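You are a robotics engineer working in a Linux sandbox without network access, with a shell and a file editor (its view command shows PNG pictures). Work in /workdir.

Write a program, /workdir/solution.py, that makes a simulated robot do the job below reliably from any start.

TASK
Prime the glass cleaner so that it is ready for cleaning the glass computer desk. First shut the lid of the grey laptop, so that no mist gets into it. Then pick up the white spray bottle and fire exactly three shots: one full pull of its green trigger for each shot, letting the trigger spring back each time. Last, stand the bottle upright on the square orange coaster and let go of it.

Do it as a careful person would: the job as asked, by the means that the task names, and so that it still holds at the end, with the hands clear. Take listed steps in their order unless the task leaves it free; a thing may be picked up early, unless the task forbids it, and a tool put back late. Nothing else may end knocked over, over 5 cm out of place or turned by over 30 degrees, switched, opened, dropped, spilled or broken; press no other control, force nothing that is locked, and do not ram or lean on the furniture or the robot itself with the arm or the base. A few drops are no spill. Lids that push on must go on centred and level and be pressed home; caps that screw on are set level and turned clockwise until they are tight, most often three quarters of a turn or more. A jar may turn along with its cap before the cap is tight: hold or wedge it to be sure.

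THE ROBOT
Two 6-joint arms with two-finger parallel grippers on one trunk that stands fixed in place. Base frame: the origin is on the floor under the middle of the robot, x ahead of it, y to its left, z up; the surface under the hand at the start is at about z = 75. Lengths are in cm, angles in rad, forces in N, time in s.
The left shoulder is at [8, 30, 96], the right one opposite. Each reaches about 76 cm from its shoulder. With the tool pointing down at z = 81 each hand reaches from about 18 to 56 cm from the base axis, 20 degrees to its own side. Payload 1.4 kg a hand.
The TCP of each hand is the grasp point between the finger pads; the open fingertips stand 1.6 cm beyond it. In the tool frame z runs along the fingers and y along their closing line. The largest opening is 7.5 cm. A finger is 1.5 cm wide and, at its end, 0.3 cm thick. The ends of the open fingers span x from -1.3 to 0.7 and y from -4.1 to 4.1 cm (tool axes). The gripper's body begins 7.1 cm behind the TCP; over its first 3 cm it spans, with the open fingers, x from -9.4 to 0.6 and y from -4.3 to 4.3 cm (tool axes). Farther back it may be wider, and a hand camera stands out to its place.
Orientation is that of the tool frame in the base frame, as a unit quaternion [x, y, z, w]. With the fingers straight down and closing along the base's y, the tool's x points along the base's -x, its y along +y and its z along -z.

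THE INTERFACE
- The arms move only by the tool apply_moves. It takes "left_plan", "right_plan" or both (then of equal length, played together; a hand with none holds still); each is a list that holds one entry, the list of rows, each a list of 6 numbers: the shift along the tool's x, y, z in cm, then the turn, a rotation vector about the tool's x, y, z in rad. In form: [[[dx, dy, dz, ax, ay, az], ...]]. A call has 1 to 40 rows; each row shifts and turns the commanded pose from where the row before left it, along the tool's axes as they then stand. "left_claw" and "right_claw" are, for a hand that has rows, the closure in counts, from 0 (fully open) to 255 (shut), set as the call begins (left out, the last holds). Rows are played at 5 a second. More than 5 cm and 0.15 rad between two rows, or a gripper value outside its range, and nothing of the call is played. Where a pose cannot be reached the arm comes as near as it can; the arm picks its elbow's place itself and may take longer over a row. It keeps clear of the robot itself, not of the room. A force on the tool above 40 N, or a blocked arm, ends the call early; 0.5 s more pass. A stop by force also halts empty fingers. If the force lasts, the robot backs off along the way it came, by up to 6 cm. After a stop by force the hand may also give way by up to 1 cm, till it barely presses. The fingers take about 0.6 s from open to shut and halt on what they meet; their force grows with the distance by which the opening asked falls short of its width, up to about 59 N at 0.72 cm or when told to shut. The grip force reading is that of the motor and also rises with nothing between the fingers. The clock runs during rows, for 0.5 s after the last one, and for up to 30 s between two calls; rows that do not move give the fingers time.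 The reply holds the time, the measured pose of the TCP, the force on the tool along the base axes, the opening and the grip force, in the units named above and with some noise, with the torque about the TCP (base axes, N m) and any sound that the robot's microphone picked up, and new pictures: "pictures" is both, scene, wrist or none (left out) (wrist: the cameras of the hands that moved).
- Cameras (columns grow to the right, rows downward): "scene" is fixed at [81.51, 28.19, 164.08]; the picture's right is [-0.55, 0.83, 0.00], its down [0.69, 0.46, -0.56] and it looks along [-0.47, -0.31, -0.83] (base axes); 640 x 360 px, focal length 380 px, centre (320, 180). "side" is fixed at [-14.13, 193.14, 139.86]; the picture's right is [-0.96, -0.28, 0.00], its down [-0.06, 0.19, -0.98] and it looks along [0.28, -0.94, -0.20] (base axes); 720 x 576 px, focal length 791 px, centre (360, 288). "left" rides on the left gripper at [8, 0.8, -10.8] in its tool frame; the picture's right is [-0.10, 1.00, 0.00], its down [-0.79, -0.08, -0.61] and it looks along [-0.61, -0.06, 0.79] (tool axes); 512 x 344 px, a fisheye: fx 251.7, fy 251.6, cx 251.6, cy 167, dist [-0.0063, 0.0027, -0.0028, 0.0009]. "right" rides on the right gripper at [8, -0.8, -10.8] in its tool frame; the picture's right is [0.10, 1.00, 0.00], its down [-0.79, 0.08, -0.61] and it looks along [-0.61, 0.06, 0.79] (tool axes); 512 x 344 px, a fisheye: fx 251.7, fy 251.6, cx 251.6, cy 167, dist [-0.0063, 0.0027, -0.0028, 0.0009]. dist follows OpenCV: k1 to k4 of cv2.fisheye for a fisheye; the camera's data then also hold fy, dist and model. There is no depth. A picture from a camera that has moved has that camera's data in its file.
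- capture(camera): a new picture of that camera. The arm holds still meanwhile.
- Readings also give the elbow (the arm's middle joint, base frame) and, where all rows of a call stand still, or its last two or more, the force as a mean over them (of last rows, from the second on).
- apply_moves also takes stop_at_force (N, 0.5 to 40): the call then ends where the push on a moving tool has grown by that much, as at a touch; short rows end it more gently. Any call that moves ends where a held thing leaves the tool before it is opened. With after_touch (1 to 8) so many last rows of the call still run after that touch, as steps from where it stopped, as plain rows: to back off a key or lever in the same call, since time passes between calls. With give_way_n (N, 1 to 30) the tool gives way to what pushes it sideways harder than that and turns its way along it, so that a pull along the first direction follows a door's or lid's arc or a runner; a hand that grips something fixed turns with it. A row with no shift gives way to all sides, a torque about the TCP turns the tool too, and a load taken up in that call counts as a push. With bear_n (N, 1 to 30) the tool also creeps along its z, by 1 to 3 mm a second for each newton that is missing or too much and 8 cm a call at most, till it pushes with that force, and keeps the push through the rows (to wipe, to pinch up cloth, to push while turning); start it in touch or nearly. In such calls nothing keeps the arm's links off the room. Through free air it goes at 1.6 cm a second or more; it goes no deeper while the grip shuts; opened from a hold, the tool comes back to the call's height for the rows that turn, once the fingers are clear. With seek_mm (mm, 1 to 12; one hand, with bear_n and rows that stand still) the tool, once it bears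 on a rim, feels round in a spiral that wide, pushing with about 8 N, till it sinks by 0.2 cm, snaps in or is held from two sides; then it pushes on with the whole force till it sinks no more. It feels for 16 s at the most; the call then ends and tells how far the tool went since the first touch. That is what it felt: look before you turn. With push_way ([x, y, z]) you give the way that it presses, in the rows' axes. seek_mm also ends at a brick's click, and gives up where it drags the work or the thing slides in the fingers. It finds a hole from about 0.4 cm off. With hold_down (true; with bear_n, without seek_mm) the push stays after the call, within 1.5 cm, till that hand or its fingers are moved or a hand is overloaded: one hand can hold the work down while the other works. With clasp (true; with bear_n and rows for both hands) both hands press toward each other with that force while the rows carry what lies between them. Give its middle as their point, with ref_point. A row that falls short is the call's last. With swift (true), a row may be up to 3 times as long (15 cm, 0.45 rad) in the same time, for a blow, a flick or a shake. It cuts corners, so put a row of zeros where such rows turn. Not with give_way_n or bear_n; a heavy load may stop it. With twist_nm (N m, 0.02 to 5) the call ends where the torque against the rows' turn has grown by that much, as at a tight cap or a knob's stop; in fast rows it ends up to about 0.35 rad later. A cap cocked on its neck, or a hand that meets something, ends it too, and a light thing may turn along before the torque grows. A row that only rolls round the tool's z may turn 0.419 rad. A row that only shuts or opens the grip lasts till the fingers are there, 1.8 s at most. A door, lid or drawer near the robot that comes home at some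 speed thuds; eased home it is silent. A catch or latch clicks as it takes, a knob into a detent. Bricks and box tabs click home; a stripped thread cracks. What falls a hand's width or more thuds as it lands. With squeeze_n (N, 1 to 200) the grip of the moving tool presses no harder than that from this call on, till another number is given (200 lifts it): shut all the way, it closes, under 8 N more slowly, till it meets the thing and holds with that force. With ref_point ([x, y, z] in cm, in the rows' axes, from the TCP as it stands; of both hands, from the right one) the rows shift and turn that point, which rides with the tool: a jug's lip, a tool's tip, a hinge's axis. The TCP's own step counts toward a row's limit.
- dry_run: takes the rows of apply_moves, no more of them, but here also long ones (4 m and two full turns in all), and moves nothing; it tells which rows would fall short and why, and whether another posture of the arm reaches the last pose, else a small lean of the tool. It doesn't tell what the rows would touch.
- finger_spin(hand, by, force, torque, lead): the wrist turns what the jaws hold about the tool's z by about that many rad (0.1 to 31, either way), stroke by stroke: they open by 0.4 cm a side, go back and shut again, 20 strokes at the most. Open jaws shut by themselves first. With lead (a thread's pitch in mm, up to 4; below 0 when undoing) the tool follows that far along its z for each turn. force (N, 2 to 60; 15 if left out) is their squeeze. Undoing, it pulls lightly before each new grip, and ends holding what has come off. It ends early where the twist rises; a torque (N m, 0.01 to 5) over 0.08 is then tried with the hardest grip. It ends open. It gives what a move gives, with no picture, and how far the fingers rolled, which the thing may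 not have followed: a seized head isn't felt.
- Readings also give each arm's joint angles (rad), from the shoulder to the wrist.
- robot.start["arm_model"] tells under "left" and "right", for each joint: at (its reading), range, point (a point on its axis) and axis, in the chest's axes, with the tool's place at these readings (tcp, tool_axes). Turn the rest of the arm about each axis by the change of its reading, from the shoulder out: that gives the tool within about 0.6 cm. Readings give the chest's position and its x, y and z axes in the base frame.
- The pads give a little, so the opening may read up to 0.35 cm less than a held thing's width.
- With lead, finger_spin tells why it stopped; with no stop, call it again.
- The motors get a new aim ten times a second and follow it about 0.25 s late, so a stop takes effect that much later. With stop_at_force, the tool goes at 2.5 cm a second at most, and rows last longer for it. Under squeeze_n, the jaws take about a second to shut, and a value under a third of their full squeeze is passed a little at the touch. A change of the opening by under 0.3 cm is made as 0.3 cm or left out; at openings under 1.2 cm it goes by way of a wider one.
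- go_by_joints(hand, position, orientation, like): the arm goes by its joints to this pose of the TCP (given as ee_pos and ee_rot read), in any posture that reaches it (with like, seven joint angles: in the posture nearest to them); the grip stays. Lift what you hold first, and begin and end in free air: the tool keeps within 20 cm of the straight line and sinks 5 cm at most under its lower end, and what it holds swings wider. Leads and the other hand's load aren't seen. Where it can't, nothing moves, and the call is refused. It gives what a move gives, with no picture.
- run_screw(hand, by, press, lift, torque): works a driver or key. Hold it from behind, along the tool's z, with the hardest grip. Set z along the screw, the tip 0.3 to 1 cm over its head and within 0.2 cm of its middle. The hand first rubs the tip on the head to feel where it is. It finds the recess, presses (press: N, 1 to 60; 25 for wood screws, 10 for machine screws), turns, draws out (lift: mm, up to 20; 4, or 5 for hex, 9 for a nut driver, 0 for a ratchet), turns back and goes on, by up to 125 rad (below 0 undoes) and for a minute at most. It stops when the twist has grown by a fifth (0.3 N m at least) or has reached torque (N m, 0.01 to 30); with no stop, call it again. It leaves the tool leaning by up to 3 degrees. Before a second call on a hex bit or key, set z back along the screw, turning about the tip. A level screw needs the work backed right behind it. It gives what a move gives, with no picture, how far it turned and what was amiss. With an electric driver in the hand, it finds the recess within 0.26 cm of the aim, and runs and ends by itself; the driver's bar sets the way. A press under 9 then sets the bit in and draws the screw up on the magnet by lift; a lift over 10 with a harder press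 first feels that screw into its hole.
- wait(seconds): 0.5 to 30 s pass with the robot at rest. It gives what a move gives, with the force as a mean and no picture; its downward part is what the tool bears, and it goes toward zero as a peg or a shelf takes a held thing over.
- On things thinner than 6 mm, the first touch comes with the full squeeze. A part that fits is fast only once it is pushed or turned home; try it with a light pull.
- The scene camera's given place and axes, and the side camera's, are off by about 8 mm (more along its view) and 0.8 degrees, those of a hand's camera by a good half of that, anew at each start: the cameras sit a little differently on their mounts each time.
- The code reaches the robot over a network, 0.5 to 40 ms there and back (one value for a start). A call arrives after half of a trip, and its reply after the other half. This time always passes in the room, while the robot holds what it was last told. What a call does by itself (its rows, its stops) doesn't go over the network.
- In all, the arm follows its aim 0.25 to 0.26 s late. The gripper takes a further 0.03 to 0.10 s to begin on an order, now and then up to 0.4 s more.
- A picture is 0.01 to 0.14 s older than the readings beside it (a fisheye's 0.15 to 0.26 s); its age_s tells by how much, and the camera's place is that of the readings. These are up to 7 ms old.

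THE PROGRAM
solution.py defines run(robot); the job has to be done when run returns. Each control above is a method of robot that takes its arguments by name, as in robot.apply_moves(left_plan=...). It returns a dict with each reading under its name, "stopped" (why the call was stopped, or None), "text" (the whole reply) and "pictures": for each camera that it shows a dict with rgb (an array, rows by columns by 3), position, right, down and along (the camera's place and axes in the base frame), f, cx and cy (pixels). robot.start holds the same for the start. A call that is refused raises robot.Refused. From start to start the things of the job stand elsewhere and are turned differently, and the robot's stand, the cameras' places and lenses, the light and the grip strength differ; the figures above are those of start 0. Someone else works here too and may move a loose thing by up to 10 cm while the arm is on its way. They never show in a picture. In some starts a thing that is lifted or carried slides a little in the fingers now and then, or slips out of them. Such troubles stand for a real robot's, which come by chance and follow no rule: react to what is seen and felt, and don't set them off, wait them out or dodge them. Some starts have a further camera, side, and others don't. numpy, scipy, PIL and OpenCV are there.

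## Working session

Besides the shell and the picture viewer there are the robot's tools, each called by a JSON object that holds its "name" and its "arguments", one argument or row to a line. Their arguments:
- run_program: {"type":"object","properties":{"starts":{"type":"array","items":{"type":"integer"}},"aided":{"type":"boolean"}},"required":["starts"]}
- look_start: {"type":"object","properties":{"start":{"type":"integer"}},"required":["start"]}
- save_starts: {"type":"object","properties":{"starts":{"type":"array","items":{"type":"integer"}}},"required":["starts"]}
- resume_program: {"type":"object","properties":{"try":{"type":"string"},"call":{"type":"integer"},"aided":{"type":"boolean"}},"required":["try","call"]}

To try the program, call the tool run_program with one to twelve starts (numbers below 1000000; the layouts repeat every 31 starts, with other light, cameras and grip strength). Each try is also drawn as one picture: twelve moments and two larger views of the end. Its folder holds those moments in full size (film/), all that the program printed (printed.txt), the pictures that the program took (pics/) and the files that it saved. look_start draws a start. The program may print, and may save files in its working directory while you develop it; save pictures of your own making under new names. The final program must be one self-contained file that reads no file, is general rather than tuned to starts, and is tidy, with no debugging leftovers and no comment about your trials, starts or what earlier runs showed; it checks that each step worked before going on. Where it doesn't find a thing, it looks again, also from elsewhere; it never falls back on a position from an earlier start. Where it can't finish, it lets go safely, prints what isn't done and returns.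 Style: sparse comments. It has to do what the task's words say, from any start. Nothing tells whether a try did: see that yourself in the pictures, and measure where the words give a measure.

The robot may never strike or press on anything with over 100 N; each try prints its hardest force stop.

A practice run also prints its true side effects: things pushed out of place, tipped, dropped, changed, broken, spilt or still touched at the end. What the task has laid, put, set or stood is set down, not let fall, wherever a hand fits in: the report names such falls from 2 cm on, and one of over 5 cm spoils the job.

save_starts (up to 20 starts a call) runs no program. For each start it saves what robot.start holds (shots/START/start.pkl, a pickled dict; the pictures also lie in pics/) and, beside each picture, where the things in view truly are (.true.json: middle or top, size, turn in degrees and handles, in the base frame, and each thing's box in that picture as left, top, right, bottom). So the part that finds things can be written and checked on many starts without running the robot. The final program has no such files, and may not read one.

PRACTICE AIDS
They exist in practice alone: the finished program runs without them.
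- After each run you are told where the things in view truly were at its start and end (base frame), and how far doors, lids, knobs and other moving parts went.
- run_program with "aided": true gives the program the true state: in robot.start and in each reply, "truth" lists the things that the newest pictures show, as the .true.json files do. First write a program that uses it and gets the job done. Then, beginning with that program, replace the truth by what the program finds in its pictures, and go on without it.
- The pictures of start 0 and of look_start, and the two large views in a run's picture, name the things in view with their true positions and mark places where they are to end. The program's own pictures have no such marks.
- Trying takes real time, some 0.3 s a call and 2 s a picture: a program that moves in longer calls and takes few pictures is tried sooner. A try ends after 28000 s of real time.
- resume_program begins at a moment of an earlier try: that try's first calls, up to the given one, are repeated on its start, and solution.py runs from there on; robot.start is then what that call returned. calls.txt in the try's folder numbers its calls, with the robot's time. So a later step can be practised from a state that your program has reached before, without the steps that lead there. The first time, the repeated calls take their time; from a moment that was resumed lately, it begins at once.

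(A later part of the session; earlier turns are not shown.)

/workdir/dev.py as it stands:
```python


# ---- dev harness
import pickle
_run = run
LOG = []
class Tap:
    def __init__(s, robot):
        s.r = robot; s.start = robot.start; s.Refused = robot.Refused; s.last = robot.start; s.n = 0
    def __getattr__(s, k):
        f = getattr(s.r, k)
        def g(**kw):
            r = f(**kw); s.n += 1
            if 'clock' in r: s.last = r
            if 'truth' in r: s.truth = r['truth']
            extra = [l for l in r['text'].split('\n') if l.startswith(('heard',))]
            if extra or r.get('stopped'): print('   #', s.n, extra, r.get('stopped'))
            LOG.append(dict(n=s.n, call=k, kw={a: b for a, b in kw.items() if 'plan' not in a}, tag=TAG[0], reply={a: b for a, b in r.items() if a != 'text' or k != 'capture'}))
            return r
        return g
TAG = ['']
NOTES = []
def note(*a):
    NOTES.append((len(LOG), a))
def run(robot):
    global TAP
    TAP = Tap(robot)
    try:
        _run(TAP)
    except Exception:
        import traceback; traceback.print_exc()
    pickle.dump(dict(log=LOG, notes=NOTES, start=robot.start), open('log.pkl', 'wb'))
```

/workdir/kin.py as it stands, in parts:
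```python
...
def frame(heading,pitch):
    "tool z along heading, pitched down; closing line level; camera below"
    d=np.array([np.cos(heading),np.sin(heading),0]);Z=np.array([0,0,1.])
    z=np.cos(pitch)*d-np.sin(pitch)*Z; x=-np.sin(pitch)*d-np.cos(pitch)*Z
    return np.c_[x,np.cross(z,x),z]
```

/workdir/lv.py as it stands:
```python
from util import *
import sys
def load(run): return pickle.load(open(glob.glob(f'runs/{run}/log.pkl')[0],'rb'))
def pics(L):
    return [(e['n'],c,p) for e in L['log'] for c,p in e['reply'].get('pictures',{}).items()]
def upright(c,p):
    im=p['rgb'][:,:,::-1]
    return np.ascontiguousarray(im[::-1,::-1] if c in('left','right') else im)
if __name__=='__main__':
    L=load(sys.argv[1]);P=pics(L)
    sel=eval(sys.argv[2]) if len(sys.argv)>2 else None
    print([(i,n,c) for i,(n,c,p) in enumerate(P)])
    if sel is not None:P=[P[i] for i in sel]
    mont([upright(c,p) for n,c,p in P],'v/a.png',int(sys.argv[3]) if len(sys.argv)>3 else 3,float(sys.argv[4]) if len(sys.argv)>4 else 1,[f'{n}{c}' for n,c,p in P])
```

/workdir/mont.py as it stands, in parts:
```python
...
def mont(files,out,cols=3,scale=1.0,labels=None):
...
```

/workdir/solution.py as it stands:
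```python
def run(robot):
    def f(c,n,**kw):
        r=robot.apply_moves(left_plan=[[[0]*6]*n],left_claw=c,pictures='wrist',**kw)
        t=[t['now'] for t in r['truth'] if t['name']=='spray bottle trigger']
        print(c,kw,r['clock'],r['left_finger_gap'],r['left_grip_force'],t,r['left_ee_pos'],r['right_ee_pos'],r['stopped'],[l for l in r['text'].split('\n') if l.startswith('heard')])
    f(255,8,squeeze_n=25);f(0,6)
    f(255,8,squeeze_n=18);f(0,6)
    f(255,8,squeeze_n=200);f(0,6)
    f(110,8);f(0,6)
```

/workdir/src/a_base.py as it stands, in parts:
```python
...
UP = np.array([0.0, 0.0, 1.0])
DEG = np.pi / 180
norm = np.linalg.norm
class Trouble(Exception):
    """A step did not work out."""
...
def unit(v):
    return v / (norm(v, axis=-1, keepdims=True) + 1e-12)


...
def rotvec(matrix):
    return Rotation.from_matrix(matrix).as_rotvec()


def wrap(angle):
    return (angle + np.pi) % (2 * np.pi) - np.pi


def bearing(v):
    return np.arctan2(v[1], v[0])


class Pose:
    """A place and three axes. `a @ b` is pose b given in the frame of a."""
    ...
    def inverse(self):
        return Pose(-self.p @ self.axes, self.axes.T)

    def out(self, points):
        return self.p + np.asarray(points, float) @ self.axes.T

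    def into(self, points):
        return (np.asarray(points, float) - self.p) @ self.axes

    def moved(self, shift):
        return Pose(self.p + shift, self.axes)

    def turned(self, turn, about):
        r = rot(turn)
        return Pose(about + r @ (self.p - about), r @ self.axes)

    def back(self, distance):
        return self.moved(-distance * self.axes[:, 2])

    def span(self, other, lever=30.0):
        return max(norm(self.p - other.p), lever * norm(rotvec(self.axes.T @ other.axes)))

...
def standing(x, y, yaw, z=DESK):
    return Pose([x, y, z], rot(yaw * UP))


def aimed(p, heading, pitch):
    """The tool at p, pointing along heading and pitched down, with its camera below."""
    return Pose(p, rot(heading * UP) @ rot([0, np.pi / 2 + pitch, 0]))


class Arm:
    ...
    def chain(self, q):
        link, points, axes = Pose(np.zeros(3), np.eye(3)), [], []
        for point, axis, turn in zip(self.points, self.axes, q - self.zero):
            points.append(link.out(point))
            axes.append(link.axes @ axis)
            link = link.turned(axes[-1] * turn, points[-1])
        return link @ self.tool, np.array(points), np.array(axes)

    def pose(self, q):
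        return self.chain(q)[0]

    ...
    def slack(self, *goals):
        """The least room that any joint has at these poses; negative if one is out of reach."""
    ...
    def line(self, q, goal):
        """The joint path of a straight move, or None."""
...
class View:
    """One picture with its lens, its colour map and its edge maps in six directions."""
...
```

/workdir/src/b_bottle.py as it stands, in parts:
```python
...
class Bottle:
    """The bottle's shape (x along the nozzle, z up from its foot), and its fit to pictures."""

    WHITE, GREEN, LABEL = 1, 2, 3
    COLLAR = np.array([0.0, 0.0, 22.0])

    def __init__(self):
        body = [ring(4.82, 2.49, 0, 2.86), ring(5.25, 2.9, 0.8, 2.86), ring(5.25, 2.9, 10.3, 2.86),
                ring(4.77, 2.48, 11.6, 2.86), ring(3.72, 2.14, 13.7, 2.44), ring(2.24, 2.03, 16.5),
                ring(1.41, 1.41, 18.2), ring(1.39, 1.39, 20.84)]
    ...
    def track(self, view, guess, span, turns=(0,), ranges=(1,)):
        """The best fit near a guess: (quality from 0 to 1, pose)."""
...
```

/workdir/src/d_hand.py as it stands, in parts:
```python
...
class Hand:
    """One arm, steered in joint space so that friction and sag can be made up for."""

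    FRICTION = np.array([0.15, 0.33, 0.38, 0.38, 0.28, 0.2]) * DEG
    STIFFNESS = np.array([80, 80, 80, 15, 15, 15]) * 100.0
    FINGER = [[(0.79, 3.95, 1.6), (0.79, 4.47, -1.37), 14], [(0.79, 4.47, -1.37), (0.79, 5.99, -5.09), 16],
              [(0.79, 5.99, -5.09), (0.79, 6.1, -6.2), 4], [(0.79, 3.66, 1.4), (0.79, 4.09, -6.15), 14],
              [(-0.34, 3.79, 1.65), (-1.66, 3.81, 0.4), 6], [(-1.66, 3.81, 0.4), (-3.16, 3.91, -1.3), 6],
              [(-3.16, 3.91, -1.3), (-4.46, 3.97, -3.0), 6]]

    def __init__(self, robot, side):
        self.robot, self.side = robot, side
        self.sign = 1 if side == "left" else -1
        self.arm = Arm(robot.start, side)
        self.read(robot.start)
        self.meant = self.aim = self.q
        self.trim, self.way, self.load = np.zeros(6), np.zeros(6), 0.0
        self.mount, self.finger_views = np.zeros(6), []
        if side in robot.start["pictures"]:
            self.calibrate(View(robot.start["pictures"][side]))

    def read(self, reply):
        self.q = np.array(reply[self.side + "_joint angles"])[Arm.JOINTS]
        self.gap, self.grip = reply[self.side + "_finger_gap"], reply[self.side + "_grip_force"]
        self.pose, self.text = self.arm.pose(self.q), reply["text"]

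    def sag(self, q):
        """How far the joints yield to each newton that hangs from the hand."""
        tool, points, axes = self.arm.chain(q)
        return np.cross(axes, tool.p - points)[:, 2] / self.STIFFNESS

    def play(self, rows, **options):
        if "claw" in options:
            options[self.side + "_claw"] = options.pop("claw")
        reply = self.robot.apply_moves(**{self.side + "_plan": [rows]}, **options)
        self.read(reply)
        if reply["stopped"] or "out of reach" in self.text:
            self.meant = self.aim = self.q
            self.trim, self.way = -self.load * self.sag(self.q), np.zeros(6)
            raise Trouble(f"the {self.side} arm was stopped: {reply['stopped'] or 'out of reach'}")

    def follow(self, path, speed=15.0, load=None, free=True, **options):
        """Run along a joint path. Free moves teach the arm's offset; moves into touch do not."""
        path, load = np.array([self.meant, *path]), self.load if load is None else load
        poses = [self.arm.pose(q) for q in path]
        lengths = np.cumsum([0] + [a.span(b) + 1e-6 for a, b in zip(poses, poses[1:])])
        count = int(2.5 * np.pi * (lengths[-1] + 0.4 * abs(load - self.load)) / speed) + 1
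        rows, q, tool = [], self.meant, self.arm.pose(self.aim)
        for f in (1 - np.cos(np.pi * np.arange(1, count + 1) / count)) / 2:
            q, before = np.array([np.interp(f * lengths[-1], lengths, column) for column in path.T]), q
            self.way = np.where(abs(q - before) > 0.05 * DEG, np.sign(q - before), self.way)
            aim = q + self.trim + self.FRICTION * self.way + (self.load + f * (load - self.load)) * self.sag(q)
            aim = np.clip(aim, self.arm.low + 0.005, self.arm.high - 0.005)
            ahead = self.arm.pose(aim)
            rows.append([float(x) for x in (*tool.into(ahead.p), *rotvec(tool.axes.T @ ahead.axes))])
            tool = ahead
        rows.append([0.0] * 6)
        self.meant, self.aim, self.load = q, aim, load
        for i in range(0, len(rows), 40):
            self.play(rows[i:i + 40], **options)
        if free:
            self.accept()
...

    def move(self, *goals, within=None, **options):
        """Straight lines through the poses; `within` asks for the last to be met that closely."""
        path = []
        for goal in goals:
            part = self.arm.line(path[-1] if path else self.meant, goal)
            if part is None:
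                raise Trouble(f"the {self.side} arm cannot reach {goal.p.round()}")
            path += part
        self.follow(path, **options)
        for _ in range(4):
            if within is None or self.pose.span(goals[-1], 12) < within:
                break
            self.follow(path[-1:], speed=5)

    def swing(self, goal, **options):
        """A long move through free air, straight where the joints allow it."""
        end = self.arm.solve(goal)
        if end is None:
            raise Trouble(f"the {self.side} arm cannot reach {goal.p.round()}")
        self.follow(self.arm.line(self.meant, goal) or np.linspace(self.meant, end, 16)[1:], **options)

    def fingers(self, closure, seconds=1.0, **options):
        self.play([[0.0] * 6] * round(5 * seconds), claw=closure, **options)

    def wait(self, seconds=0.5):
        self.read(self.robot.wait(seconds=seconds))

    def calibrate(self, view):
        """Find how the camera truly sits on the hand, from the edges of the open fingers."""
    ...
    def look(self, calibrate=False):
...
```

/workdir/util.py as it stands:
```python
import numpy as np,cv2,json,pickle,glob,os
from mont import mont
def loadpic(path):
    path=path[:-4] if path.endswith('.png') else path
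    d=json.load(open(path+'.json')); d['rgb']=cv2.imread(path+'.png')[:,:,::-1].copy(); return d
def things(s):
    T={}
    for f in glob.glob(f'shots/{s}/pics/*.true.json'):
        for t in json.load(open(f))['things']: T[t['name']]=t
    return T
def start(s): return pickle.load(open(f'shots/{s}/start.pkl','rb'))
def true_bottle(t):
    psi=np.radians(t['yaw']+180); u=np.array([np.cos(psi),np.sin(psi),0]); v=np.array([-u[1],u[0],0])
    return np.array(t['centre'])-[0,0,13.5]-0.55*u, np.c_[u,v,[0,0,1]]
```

```bash
cd /workdir; python - <<'E'
s=open('src/d_hand.py').read()
s=s.replace('''    def __init__(self, robot, side):
        self.robot, self.side = robot, side
''','''    def __init__(self, robot, side):
        self.robot, self.side, self.other = robot, side, None
''')
s=s.replace('''        self.trim, self.way, self.load = np.zeros(6), np.zeros(6), 0.0
''','''        self.trim, self.droop, self.way, self.load = np.zeros(6), np.zeros(6), np.zeros(6), 0.0
''')
a=s.index('    def read(');b=s.index('    def move(')
s=s[:a]+'''    def read(self, reply):
        self.q = np.array(reply[self.side + "_joint angles"])[Arm.JOINTS]
        self.pose, self.gap = self.arm.pose(self.q), reply[self.side + "_finger_gap"]
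        self.heard = " ".join(line for line in reply["text"].splitlines() if line.startswith("heard"))

    def offset(self, q, load):
        """How far the motors must aim beyond q with this share of the bottle's weight."""
        tool, points, axes = self.arm.chain(q)
        sag = self.WEIGHT * np.cross(axes, tool.p - points)[:, 2] / self.STIFFNESS
        return self.trim + self.FRICTION * self.way + load * (sag + self.droop)

    def play(self, rows, claw=None, **options):
        if claw is not None:
            options[self.side + "_claw"] = claw
        reply = self.robot.apply_moves(**{self.side + "_plan": [rows]}, **options)
        short = "out of reach" in reply["text"]
        for hand in (self, self.other):
            hand.read(reply)
            if reply["stopped"] or short and hand is self:
                hand.load *= hand.gap > 1
                hand.way, hand.meant = np.zeros(6), hand.q
                hand.aim = hand.q + hand.offset(hand.q, hand.load)
        if reply["stopped"] or short:
            raise Trouble(f"the {self.side} arm stopped early ({reply['stopped'] or 'out of reach'})")

    def follow(self, path, speed=15.0, load=None, free=True):
        """Run along a joint path. Free moves teach the arm's offsets; moves into touch do not."""
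        path, first = np.array([self.meant, *path]), self.load
        load = first if load is None else load
        poses = [self.arm.pose(q) for q in path]
        lengths = np.cumsum([0] + [a.span(b) + 1e-6 for a, b in zip(poses, poses[1:])])
        count = int(2.5 * np.pi * (lengths[-1] + 3 * abs(load - first)) / speed) + 1
        rows, tool = [], self.arm.pose(self.aim)
        for i in range(1, count + 1):
            f = (1 - np.cos(np.pi * i / count)) / 2
            q = np.array([np.interp(f * lengths[-1], lengths, column) for column in path.T])
            self.way = np.where(abs(q - self.meant) > 0.05 * DEG, np.sign(q - self.meant), self.way)
            self.meant, self.load = q, first + f * (load - first)
            self.aim = np.clip(q + self.offset(q, self.load), self.arm.low + 0.005, self.arm.high - 0.005)
            ahead = self.arm.pose(self.aim)
            rows.append([float(x) for x in (*tool.into(ahead.p), *rotvec(tool.axes.T @ ahead.axes))])
            tool = ahead
            if i == count or len(rows) == 39:
                self.play(rows + [[0.0] * 6])
                rows = []
        if free:
            if self.load > 0.5:
                self.droop = self.droop + self.meant - self.q
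            else:
                self.trim = self.trim + self.meant - self.q
            self.meant = self.q

'''+s[b:]
s=s.replace('''    STIFFNESS =''','''    WEIGHT = 8.0
    STIFFNESS =''')
s=s.replace('''    def wait(self, seconds=0.5):
        self.read(self.robot.wait(seconds=seconds))

''','')
open('src/d_hand.py','w').write(s)
E
cat > src/e_job.py <<'E'
# ---------------------------------------------------------------- the job

def orbit(grasp, hand):
    """The way to a grasp: from above on the arm's own side, round the bottle, to just behind it."""
    heading = bearing(grasp.axes[:, 2])
    off = wrap(heading - bearing(grasp.p - hand.arm.points[0]))
    detour = np.clip(off, -35 * DEG, 35 * DEG) - off
    return [stand_off(grasp, 10).turned(detour * (1 - f) * UP, grasp.p).moved(6 * (1 - f) * UP)
            for f in (0, 1 / 3, 2 / 3, 1)]


def stand_off(grasp, distance):
    return grasp.moved(distance * (0.2 * UP - unit(grasp.axes[:, 2] * [1, 1, 0])))


def head_grasp(pitch, from_front=False):
    """The tool's pose on the bottle's head, in the bottle's frame."""
    return aimed([0.3, 0, 25.0], np.pi, pitch) if from_front else aimed([-0.3, 0, 25.0], 0, pitch)


def trigger_pinch(hand):
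    """The pose of the tool that spans trigger and neck, in the bottle's frame."""
    return aimed([1.7, 0.5 * hand.sign, 19.4], -hand.sign * np.pi / 2, 0)


def upright(bottle):
    """The same bottle without its lean, the collar staying in place."""
    x, y, z = bottle.out(Bottle.COLLAR) - Bottle.COLLAR
    return standing(x, y, bottle.yaw, z)


class Job:
    SHOTS = 3
    CARRY, SPRAY = 3.0, 4.0
    PITCHES = np.array([40, 30]) * DEG

    def __init__(self, robot):
        self.robot = robot
        self.hands = left, right = Hand(robot, "left"), Hand(robot, "right")
        left.other, right.other = right, left
        self.bottle_shape = Bottle()
        self.laptop = self.bottle = self.coaster = None
        self.holder = self.grasp = None
        self.exits = {}
        self.lid_shut, self.shots, self.placed = False, 0, False

    # ---- looking

    def rest(self, hand):
        hand.swing(aimed([30, 40 * hand.sign, 109], 5 * DEG * hand.sign, 50 * DEG))

    def survey(self, hand, heading=30, y=22):
        hand.swing(aimed([31, y * hand.sign, 108], -heading * DEG * hand.sign, 57 * DEG))
        return hand.look(calibrate=len(hand.finger_views) < 5)

    def fixed_views(self):
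        for camera in ("scene", "side"):
            if camera in self.robot.start["pictures"]:
                yield View(self.robot.capture(camera=camera)["pictures"][camera])

    def wake(self):
        for hand in self.hands:
            hand.move(hand.pose.moved([0, 7 * hand.sign, 0]), speed=10)
            self.rest(hand)
            hand.look(calibrate=True)

    # ---- the lid

    def shut_lid(self):
        self.find_laptop()
        hand = self.hands[int(self.laptop.p[1] < 0)]
        hinge = self.laptop @ Pose([11.3, 10 * hand.sign, 0.4], np.eye(3))

        def on_lid(angle):
            a = angle * DEG
            tool = aimed([2 * np.sin(a) - 19 * np.cos(a), 0, 2 * np.cos(a) + 19 * np.sin(a)], 0, np.interp(angle, [0, 60], [58, 22]) * DEG)
            return hinge @ tool

        before, above = hinge @ aimed([-28, 0, 28], 0, 35 * DEG), hinge @ aimed([-8, 0, 24.5], 0, 20 * DEG)
        hand.fingers(255, 0.4, squeeze_n=20)
        hand.swing(before)
        self.exits[hand] = lambda: [hand.pose.moved([-3, 0, 8]), before]
        hand.move(above)
        hand.move(*map(on_lid, range(55, 10, -10)), speed=7, free=False)
        hand.move(*map(on_lid, (5, -3, -10)), speed=1.0, free=False)
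        print("lid", hinge.into(hand.pose.p).round(2))
        hand.move(on_lid(12), speed=4, free=False)
        self.leave(hand)
        self.lid_shut = True

    def leave(self, hand):
        if hand.gap < 7 and hand in self.exits and hand.gap > 1:
            hand.fingers(0)
        if hand in self.exits:
            hand.move(*self.exits.pop(hand)(), speed=10)
        if hand.gap < 7:
            hand.fingers(0, 0.4)

    # ---- taking the bottle

    @property
    def lane(self):
        """The x of the free strip of desk before the laptop."""
        return self.laptop.p[0] - 23

    def reach(self, hand, bottle, grasp):
        tool = bottle @ grasp
        way = orbit(tool, hand)
        return hand.arm.slack(way[0], way[-1], tool, tool.moved(self.CARRY * UP))

    def best_grasp(self, bottle):
        options = [(hand, head_grasp(pitch)) for hand in self.hands for pitch in self.PITCHES]
        scores = [min(0.4, self.reach(hand, bottle, grasp)) for hand, grasp in options]
        return max(scores), *options[int(np.argmax(scores))]

    def plan_turn(self):
        """A grasp from the front, and a place where the bottle can then be taken from behind."""
        best = (0.0, None)
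        places = [y for y in (-16, -10, -4, 2, 8) if np.hypot(*(self.coaster.p[:2] - [self.lane, y])) > 12]
        for hand, pitch in itertools.product(self.hands, self.PITCHES):
            grasp = head_grasp(pitch, from_front=True)
            first = self.reach(hand, self.bottle, grasp)
            for y, yaw in itertools.product(places, range(70, 115, 5)):
                place = standing(self.lane, y, hand.sign * yaw * DEG)
                room = min(first, self.reach(hand, place, grasp)) if first > best[0] else 0
                if room > best[0]:
                    room = min(room, self.best_grasp(place)[0])
                    if room > best[0]:
                        best = (room, (hand, grasp, place))
        if best[1] is None:
            raise Trouble("neither hand can reach the bottle's head")
        print('turn', round(best[0], 2), best[1][0].side, best[1][2].p, best[1][2].yaw / DEG)
        return best[1]

    def sight(self, hand, expected, span=4.0, turns=(0,)):
        quality, bottle = self.bottle_shape.track(hand.look(), expected, span, turns)
        note('sight', hand.side, quality, bottle.p, bottle.axes, expected.p, expected.axes)
        if quality < 0.22:
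            raise Trouble("the bottle is not where it was")
        return bottle

    def pick_up(self, hand, grasp):
        self.rest(hand.other)
        bottle = self.bottle
        hand.swing(orbit(bottle @ grasp, hand)[0])
        bottle = self.sight(hand, bottle, 6, (0, -20, 20))
        self.exits[hand] = lambda: orbit(bottle @ grasp, hand)[::-1]
        hand.move(*orbit(bottle @ grasp, hand)[1:], speed=10)
        for distance in (4, 0, 0, 0):
            seen = self.sight(hand, bottle, turns=(0, -12, 12) if distance else (0,))
            bottle = seen
            goal = stand_off(bottle @ grasp, distance)
            if hand.pose.span(goal, 8) < 0.45:
                break
            hand.move(goal, within=0.25, speed=8)
        hand.fingers(255, 1.4, squeeze_n=200)
        if not 1.7 < hand.gap < 3.0:
            raise Trouble("the fingers did not close on the bottle's head")
        self.holder, hand.droop = hand, np.zeros(6)
        self.bottle = upright(self.sight(hand, bottle, 2))
        self.floor, self.grasp = self.bottle.p[2], self.bottle.inverse() @ hand.pose
        lifted = hand.pose.moved(self.CARRY * UP)
        hand.move(hand.pose.moved(0.5 * UP), load=1.0, speed=4, free=False)
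        hand.move(lifted, within=0.4, speed=4)

    def check_hold(self):
        """Make sure that the bottle is still in the hand, and note how far it has slid."""
        if self.holder.gap < 1.5:
            raise Trouble("the bottle slipped out of the hand")
        held = self.holder.pose @ self.grasp.inverse()
        self.bottle = upright(self.sight(self.holder, held, 3))
        print('slid', (self.bottle.p - held.p).round(2), round(wrap(self.bottle.yaw - held.yaw) / DEG))

    def hold_at(self, place, height):
        return standing(*place.p[:2], place.yaw, self.floor + height) @ self.grasp

    def carry(self, place, height):
        here = self.holder.pose @ self.grasp.inverse()
        turn, route = wrap(place.yaw - here.yaw), []
        for f in (1 / 4, 1 / 2, 3 / 4):
            x, y, _ = here.p + f * (place.p - here.p)
            route.append(self.hold_at(standing(min(x, self.lane + 1), y, here.yaw + f * turn), self.CARRY))
        self.holder.move(*route, self.hold_at(place, height), speed=8, within=0.4)
        self.check_hold()

    def set_down(self, place, height=0.0):
        hand = self.holder
        hand.move(self.hold_at(place, height - 0.3), speed=2.5, free=False)
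        z0 = hand.pose.p.copy()
        hand.move(self.hold_at(place, height - 0.3), load=0.0, speed=2.5, free=False)
        print('down', (z0 - self.hold_at(place, height).p).round(2), (hand.pose.p - self.hold_at(place, height).p).round(2))
        tool = hand.pose
        self.exits[hand] = lambda: orbit(tool, hand)[::-1]
        self.holder = None
        self.leave(hand)

    # ---- spraying

    def plan_spray(self):
        holder, helper = self.holder, self.holder.other

        def worth(place):
            pinch = place.moved(self.SPRAY * UP) @ trigger_pinch(helper)
            room = min(0.3, helper.arm.slack(pinch, pinch.back(12)), holder.arm.slack(self.hold_at(place, self.SPRAY)))
            return room - 0.1 * (norm(place.p[:2] - self.coaster.p[:2]) < 12) - 0.001 * norm(place.p - self.bottle.p)

        return max((standing(self.lane, y, -holder.sign * yaw * DEG)
                    for y in range(-20, 21, 4) for yaw in range(10, 61, 10)), key=worth)

    def spray(self):
        place = self.plan_spray()
        print('spray at', self.holder.side, place.p, round(place.yaw / DEG))
        self.carry(place, self.SPRAY)
        hand = self.holder.other
        pinch, bottle = trigger_pinch(hand), self.bottle
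        hand.swing((bottle @ pinch).back(13).moved(2 * UP))
        self.exits[hand] = lambda: [(bottle @ pinch).back(13)]
        for distance in (8, 4, 4, 4):
            bottle = self.sight(hand, bottle)
            goal = (bottle @ pinch).back(distance)
            if hand.pose.span(goal, 8) < 0.25:
                break
            hand.move(goal, within=0.15, speed=7)
        hand.move(bottle @ pinch, within=0.2, speed=4)
        for _ in range(8):
            if self.shots == self.SHOTS:
                break
            bottle = self.sight(hand, bottle, 2)
            print('pinch', pinch.into(bottle.into(hand.pose.p)).round(2), end=' ')
            if hand.pose.span(bottle @ pinch, 5) > 0.5:
                hand.move(bottle @ pinch, speed=3)
                continue
            hand.fingers(255, 1.6, squeeze_n=25)
            self.shots += "click" in hand.heard
            print('gap', hand.gap, hand.heard)
            hand.fingers(0, 1.2)
        self.leave(hand)

    # ---- placing

    def observe(self, hand):
        p = [32, self.coaster.p[1] + 27 * hand.sign, 104]
        poses = [aimed(p, -heading * DEG * hand.sign, 55 * DEG) for heading in (60, 45, 30, 15, 0)]
        hand.swing(next(pose for pose in poses if hand.arm.slack(pose) > 0.12))

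    def place(self):
        holder, helper = self.holder, self.holder.other
        self.observe(helper)
        TAG[0] = 'before'
        [helper.look(), *self.fixed_views()]
        yaws = -holder.sign * np.arange(10, 91, 10) * DEG
        place = max((standing(*self.coaster.p[:2], yaw) for yaw in yaws), key=lambda place: self.reach(holder, place, self.grasp))
        self.carry(place, 2.2)
        TAG[0] = 'hover'
        [helper.look(), *self.fixed_views()]
        self.set_down(place, 0.4)
        self.rest(holder)
        TAG[0] = 'after'
        [helper.look(), *self.fixed_views()]
        self.placed = True

    def run(self):
        self.wake()
        TAG[0] = 'survey'
        [self.survey(hand) for hand in self.hands], list(self.fixed_views())
        TAG[0] = 'lid'
        self.shut_lid()
        TAG[0] = 'shut'
        [self.survey(hand) for hand in self.hands], list(self.fixed_views())
        self.find_things()
        room, hand, grasp = self.best_grasp(self.bottle)
        if room < 0.1:
            TAG[0] = 'turn'
            hand, grasp, place = self.plan_turn()
            self.pick_up(hand, grasp)
            self.carry(place, self.CARRY)
            self.set_down(place)
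            TAG[0] = 'turned'
            [self.survey(hand) for hand in self.hands], list(self.fixed_views())
            self.find_things()
            room, hand, grasp = self.best_grasp(self.bottle)
        print('grasp', hand.side, round(room, 2))
        TAG[0] = 'pick'
        self.pick_up(hand, grasp)
        TAG[0] = 'spray'
        self.spray()
        self.place()


def run(robot):
    Job(robot).run()
E
cat > stub.py <<'E'


def truth(name):
    return TAP.seen[name]
def _lap(self):
    x,y,_=truth('laptop')['centre']; self.laptop=standing(x,y,0,79.8)
def _things(self):
    t=truth('spray bottle'); self.bottle=standing(*t['centre'][:2],(t['yaw']+180)*DEG)@Pose([-.3,0,0],np.eye(3))
    t=truth('band coaster'); self.coaster=standing(*t['centre'][:2],t['yaw']*DEG,75.4)
Job.find_laptop=_lap;Job.find_things=_things
np.set_printoptions(suppress=True)
E
python - <<'E'
s=open('dev.py').read()
s=s.replace("s.n = 0","s.n = 0; s.seen = {t['name']: t for t in robot.start.get('truth', [])}")
s=s.replace("s.truth = r['truth']","s.seen.update({t['name']: t for t in r['truth']})")
s=s.replace("if extra or r.get('stopped'): print","if extra and extra != ['heard: click'] or r.get('stopped') or 'reach' in r['text']: print")
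s=s.replace("r.get('stopped'))\n","r.get('stopped'), [l for l in r['text'].split('\\n') if 'reach' in l])\n")
s=s.replace("tag=TAG[0],","tag=TAG[0], state={h.side: dict(aim=h.aim, meant=h.meant, load=h.load, way=h.way, mount=h.mount, trim=h.trim, droop=h.droop) for h in HANDS},")
s=s.replace("TAG = ['']","""TAG = ['']
HANDS = []
_init = Hand.__init__
def _spy(self, *a):
    _init(self, *a); HANDS.append(self)
Hand.__init__ = _spy""")
s=s.replace("import traceback; traceback.print_exc()","import traceback; print(traceback.format_exc()[-700:])")
open('dev.py','w').write(s)
E
cat src/a_base.py src/b_bottle.py src/d_hand.py src/e_job.py stub.py dev.py > solution.py; python -c "import solution"; df -h /workdir | tail -1; du -sh runs/007*
```

```text
/dev/vda        252G  1.8G   80G   3% /
22M	runs/007_start3
```

{"name": "run_program", "arguments": {
  "starts": [0,9,13],
  "aided": true
}}

```text
start 0: the program ran to its end; ended at 215 s after 118 calls; force stops 0; side effects: none; picture: runs/009_start0/film.png
truly, at the start (base frame, cm): laptop lid middle [69.7, 14.7, 90.0], turned to 60.0 degrees (shut 0.0, open 115.0); spray bottle middle [39.7, -14.6, 88.5], turned -11.0 degrees; spray bottle trigger middle [36.1, -13.8, 97.5], turned to -0.0 degrees (shut 0.0, open 20.0); band coaster middle [41.5, 6.4, 75.2], turned -130.0 degrees; keyboard middle [34.0, 24.5, 66.9], turned -89.0 degrees; keyboard tray middle [36.8, 18.0, 65.2], slid to 21.0 (shut 0.0, open 24.0); desk sign middle [58.5, 51.0, 78.1], turned -94.0 degrees; laptop middle [64.0, 14.7, 78.9], turned -90.0 degrees; laptop stand middle [63.0, 14.5, 76.5], turned -90.0 degrees; monitor middle [63.0, -51.0, 96.2], turned -137.0 degrees; computer mouse middle [32.5, -5.5, 67.5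], turned -70.0 degrees; note block middle [66.0, -11.0, 77.0], turned -93.0 degrees; mobile phone middle [69.0, -13.0, 79.4], turned -75.0 degrees; monitor power button middle [43.5, -66.8, 84.6], slid to -0.0 (shut 0.0, open 0.2); computer middle [76.5, 47.5, 88.1], turned 0.0 degrees; headphones middle [76.5, 48.0, 104.4], turned -20.0 degrees
truly, at the end (base frame, cm): laptop lid middle [64.0, 14.7, 80.3], turned to -0.0 degrees (shut 0.0, open 115.0); spray bottle middle [42.0, 6.7, 88.9], turned -149.0 degrees; spray bottle trigger middle [45.2, 8.6, 97.9], turned to -0.0 degrees (shut 0.0, open 20.0); band coaster middle [41.5, 6.4, 75.2], turned -131.0 degrees; monitor middle [63.0, -51.0, 96.2], turned -137.0 degrees; monitor power button middle [43.5, -66.8, 84.6], slid to -0.0 (shut 0.0, open 0.2); keyboard middle [34.0, 24.5, 66.9], turned -89.0 degrees; desk sign middle [58.5, 51.0, 78.1], turned -94.0 degrees; keyboard tray middle [36.8, 18.0, 65.2], slid to 21.0 (shut 0.0, open 24.0)
truly, parts that move: laptop lid turns from 0 (shut) to 115 (open) degrees: 60 at the start, -0 to 60 on the way, -0 at the end; spray bottle trigger turns from 0 (shut) to 20 (open) degrees: -0 at the start, -0 to 20 on the way, -0 at the end; keyboard tray slides from 0 (shut) to 240 (open) mm: 210 at the start, 210 to 210 on the way, 210 at the end; monitor power button slides from 0 (shut) to 2 (open) mm: -0 at the start, -0 to -0 on the way, -0 at the end; computer disc tray slides from 0 (shut) to 135 (open) mm: 0 at the start, 0 to 0 on the way, 0 at the end
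lid [-18.38  -0.11   1.79]
turn 0.4 left [ 41. -10.  75.] 79.99999999992617
slid [-0.34 -0.12  0.03] 1
down [ 0.16 -0.2   0.07] [ 0.07 -0.17 -0.07]
grasp right 0.37
spray at right [ 41. -12.  75.] 10
slid [ 0.43  0.08 -0.1 ] -1
pinch [-0.31  0.06  0.57] pinch [0.61 0.   0.24] pinch [-0.01 -0.05 -0.02] gap 4.56 heard: click
pinch [ 0.37 -0.06 -0.42] pinch [-0.61 -0.3   0.1 ] pinch [ 0.23 -0.21  0.1 ] gap 4.76 heard: click
pinch [ 0.25  0.16 -0.02] gap 4.73 heard: click
slid [ 0.16 -0.09 -0.05] -1
down [0.17 0.3  0.72] [0.02 0.34 0.51]

start 9: the program ran to its end; ended at 130 s after 66 calls; force stops 0; side effects: glass spray is still touched; picture: runs/009_start9/film.png
truly, at the start (base frame, cm): laptop lid middle [64.7, 14.7, 90.0], turned to 60.0 degrees (shut 0.0, open 115.0); spray bottle middle [33.8, -8.1, 88.5], turned 85.0 degrees; spray bottle trigger middle [33.5, -11.8, 97.5], turned to -0.0 degrees (shut 0.0, open 20.0); band coaster middle [35.8, 8.9, 75.2], turned -66.0 degrees; keyboard middle [29.0, 24.5, 66.9], turned -89.0 degrees; laptop middle [59.0, 14.7, 78.9], turned -90.0 degrees; laptop stand middle [58.0, 14.5, 76.5], turned -90.0 degrees; desk sign middle [53.5, 51.0, 78.1], turned -94.0 degrees; keyboard tray middle [31.8, 18.0, 65.2], slid to 21.0 (shut 0.0, open 24.0); monitor middle [58.0, -51.0, 96.2], turned -137.0 degrees; note block middle [61.0, -11.0, 77.0], turned -93.0 degrees; mobile phone middle [64.0, -13.0, 79.4], turned -75.0 degrees; computer disc tray middle [71.5, 37.5, 95.3], slid to 0.0 (shut 0.0, open 13.5); computer mouse middle [27.5, -5.5, 67.5], turned -70.0 degrees; computer middle [71.5, 47.5, 88.1], turned 0.0 degrees; computer eject button middle [76.5, 31.7, 92.8], slid to -0.0 (shut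 0.0, open 0.2)
truly, at the end (base frame, cm): laptop lid middle [59.0, 14.7, 80.3], turned to -0.0 degrees (shut 0.0, open 115.0); spray bottle middle [36.5, -3.1, 91.9], turned 160.0 degrees; spray bottle trigger middle [39.8, -4.8, 100.9], turned to -0.0 degrees (shut 0.0, open 20.0); band coaster middle [35.8, 8.9, 75.2], turned -66.0 degrees; note block middle [61.0, -11.0, 77.0], turned -93.0 degrees; computer mouse middle [27.5, -5.5, 67.5], turned -70.0 degrees; mobile phone middle [64.0, -13.0, 79.4], turned -75.0 degrees; laptop middle [59.0, 14.7, 78.9], turned -90.0 degrees; laptop stand middle [58.0, 14.5, 76.5], turned -90.0 degrees; keyboard tray middle [31.8, 18.0, 65.2], slid to 21.0 (shut 0.0, open 24.0); keyboard middle [29.0, 24.5, 66.9], turned -89.0 degrees
truly, parts that move: laptop lid turns from 0 (shut) to 115 (open) degrees: 60 at the start, -0 to 60 on the way, -0 at the end; spray bottle trigger turns from 0 (shut) to 20 (open) degrees: -0 at the start, -0 to 20 on the way, -0 at the end; keyboard tray slides from 0 (shut) to 240 (open) mm: 210 at the start, 210 to 210 on the way, 210 at the end; computer disc tray slides from 0 (shut) to 135 (open) mm: 0 at the start, 0 to 0 on the way, 0 at the end; computer eject button slides from 0 (shut) to 2 (open) mm: -0 at the start, -0 to -0 on the way, -0 at the end; monitor power button slides from 0 (shut) to 2 (open) mm: -0 at the start, -0 to -0 on the way, -0 at the end; computer power button slides from 0 (shut) to 2 (open) mm: -0 at the start, -0 to -0 on the way, -0 at the end
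   # 17 ['heard: thud'] None []
lid [-18.03  -0.11   2.23]
grasp left 0.4
spray at left [36. -4. 75.] -20
slid [-0.38  0.12  0.12] -1
pinch [ 0.09 -0.05  0.07] gap 4.85 heard: click
pinch [0.22 0.02 0.15] gap 4.85 heard: click
pinch [0.28 0.07 0.13] gap 4.85 heard: click
Traceback (most recent call last):
  File "solution.py", line 857, in run
    _run(TAP)
    ~~~~^^^^^
  File "solution.py", line 812, in run
    Job(robot).run()
    ~~~~~~~~~~~~~~^^
  File "solution.py", line 807, in run
    self.spray()
    ~~~~~~~~~~^^
  File "solution.py", line 758, in spray
    self.leave(hand)
    ~~~~~~~~~~^^^^^^
  File "solution.py", line 616, in leave
    hand.move(*self.exits.pop(hand)(), speed=10)
    ~~~~~~~~~^^^^^^^^^^^^^^^^^^^^^^^^^^^^^^^^^^^
  File "solution.py", line 473, in move
    raise Trouble(f"the {self.side} arm cannot reach {goal.p.round()}")
<run_path>.Trouble: the right arm cannot reach [ 33. -16.  97.]

start 13: the program ran to its end; ended at 156 s after 91 calls; force stops 0; side effects: none; picture: runs/009_start13/film.png
truly, at the start (base frame, cm): laptop lid middle [74.7, 14.7, 90.0], turned to 60.0 degrees (shut 0.0, open 115.0); spray bottle middle [52.1, -15.2, 88.5], turned -177.0 degrees; spray bottle trigger middle [55.8, -15.0, 97.5], turned to -0.0 degrees (shut 0.0, open 20.0); band coaster middle [45.4, 4.9, 75.2], turned -157.0 degrees; keyboard middle [39.0, 24.5, 66.9], turned -89.0 degrees; keyboard tray middle [41.8, 18.0, 65.2], slid to 21.0 (shut 0.0, open 24.0); computer mouse middle [37.5, -5.5, 67.5], turned -70.0 degrees; desk sign middle [63.5, 51.0, 78.1], turned -94.0 degrees; laptop stand middle [68.0, 14.5, 76.5], turned -90.0 degrees; laptop middle [69.0, 14.7, 78.9], turned -90.0 degrees; monitor middle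 [68.0, -51.0, 96.2], turned -137.0 degrees; monitor power button middle [48.5, -66.8, 84.6], slid to -0.0 (shut 0.0, open 0.2); note block middle [71.0, -11.0, 77.0], turned -93.0 degrees; mobile phone middle [74.0, -13.0, 79.4], turned -75.0 degrees; glasses case middle [5.0, -53.0, 76.9], turned -90.0 degrees
truly, at the end (base frame, cm): laptop lid middle [69.0, 14.7, 80.3], turned to -0.0 degrees (shut 0.0, open 115.0); spray bottle middle [45.6, 5.8, 88.9], turned -140.0 degrees; spray bottle trigger middle [48.4, 8.2, 97.9], turned to -0.0 degrees (shut 0.0, open 20.0); band coaster middle [45.4, 4.9, 75.2], turned -157.0 degrees; keyboard middle [39.0, 24.5, 66.9], turned -89.0 degrees; monitor power button middle [48.5, -66.8, 84.6], slid to -0.0 (shut 0.0, open 0.2); monitor middle [68.0, -51.0, 96.2], turned -137.0 degrees; keyboard tray middle [41.8, 18.0, 65.2], slid to 21.0 (shut 0.0, open 24.0); glasses case middle [5.0, -53.0, 76.9], turned -90.0 degrees
truly, parts that move: laptop lid turns from 0 (shut) to 115 (open) degrees: 60 at the start, -0 to 60 on the way, -0 at the end; spray bottle trigger turns from 0 (shut) to 20 (open) degrees: -0 at the start, -0 to 20 on the way, -0 at the end; keyboard tray slides from 0 (shut) to 240 (open) mm: 210 at the start, 210 to 210 on the way, 210 at the end; monitor power button slides from 0 (shut) to 2 (open) mm: -0 at the start, -0 to -0 on the way, -0 at the end; computer disc tray slides from 0 (shut) to 135 (open) mm: 0 at the start, 0 to 0 on the way, 0 at the end
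lid [-18.3   -0.16   2.26]
grasp right 0.4
spray at right [ 46. -16.  75.] 10
slid [-0.27 -0.07  0.39] -1
pinch [-0.37  0.04  0.59] pinch [0.75 0.22 0.05] pinch [ 0.12  0.   -0.13] gap 4.88 heard: click
pinch [ 0.01 -0.01 -0.01] gap 4.9 heard: click
pinch [-0.02 -0.    0.06] gap 4.96 heard: click
slid [-0.58 -0.21  0.31] 0
down [0.17 0.3  0.27] [ 0.23 -0.11  0.04]
```

View /workdir/runs/009_start0/film.png

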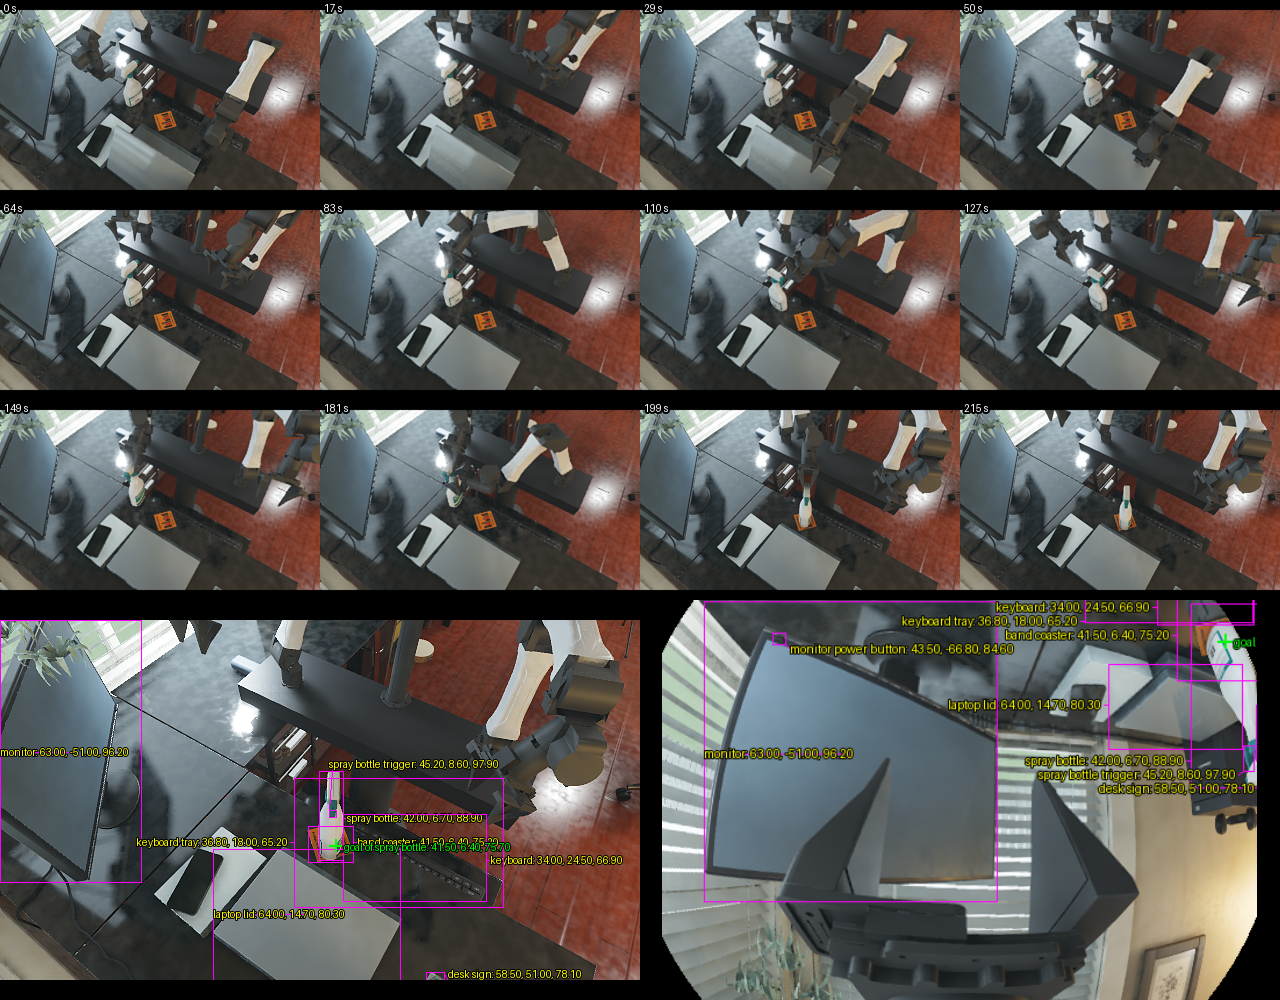

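```bash
cd /workdir; cat > tv.py <<'E'
from lv import *
ims=[];lab=[]
for run in sys.argv[1].split(','):
    L=load(run)
    for e in L['log']:
        for c,p in e['reply'].get('pictures',{}).items():
            if e['tag'] in sys.argv[2].split(',') and c in sys.argv[3].split(','):
                ims.append(upright(c,p));lab.append(f"{run[9:]} {e['n']} {e['tag']} {c}")
mont(ims,'v/a.png',int(sys.argv[4]),float(sys.argv[5]),lab);print(len(ims))
E
python tv.py 009_start0 survey,shut,before,hover,after left,right,scene 4 0.75
```

```text
13
```

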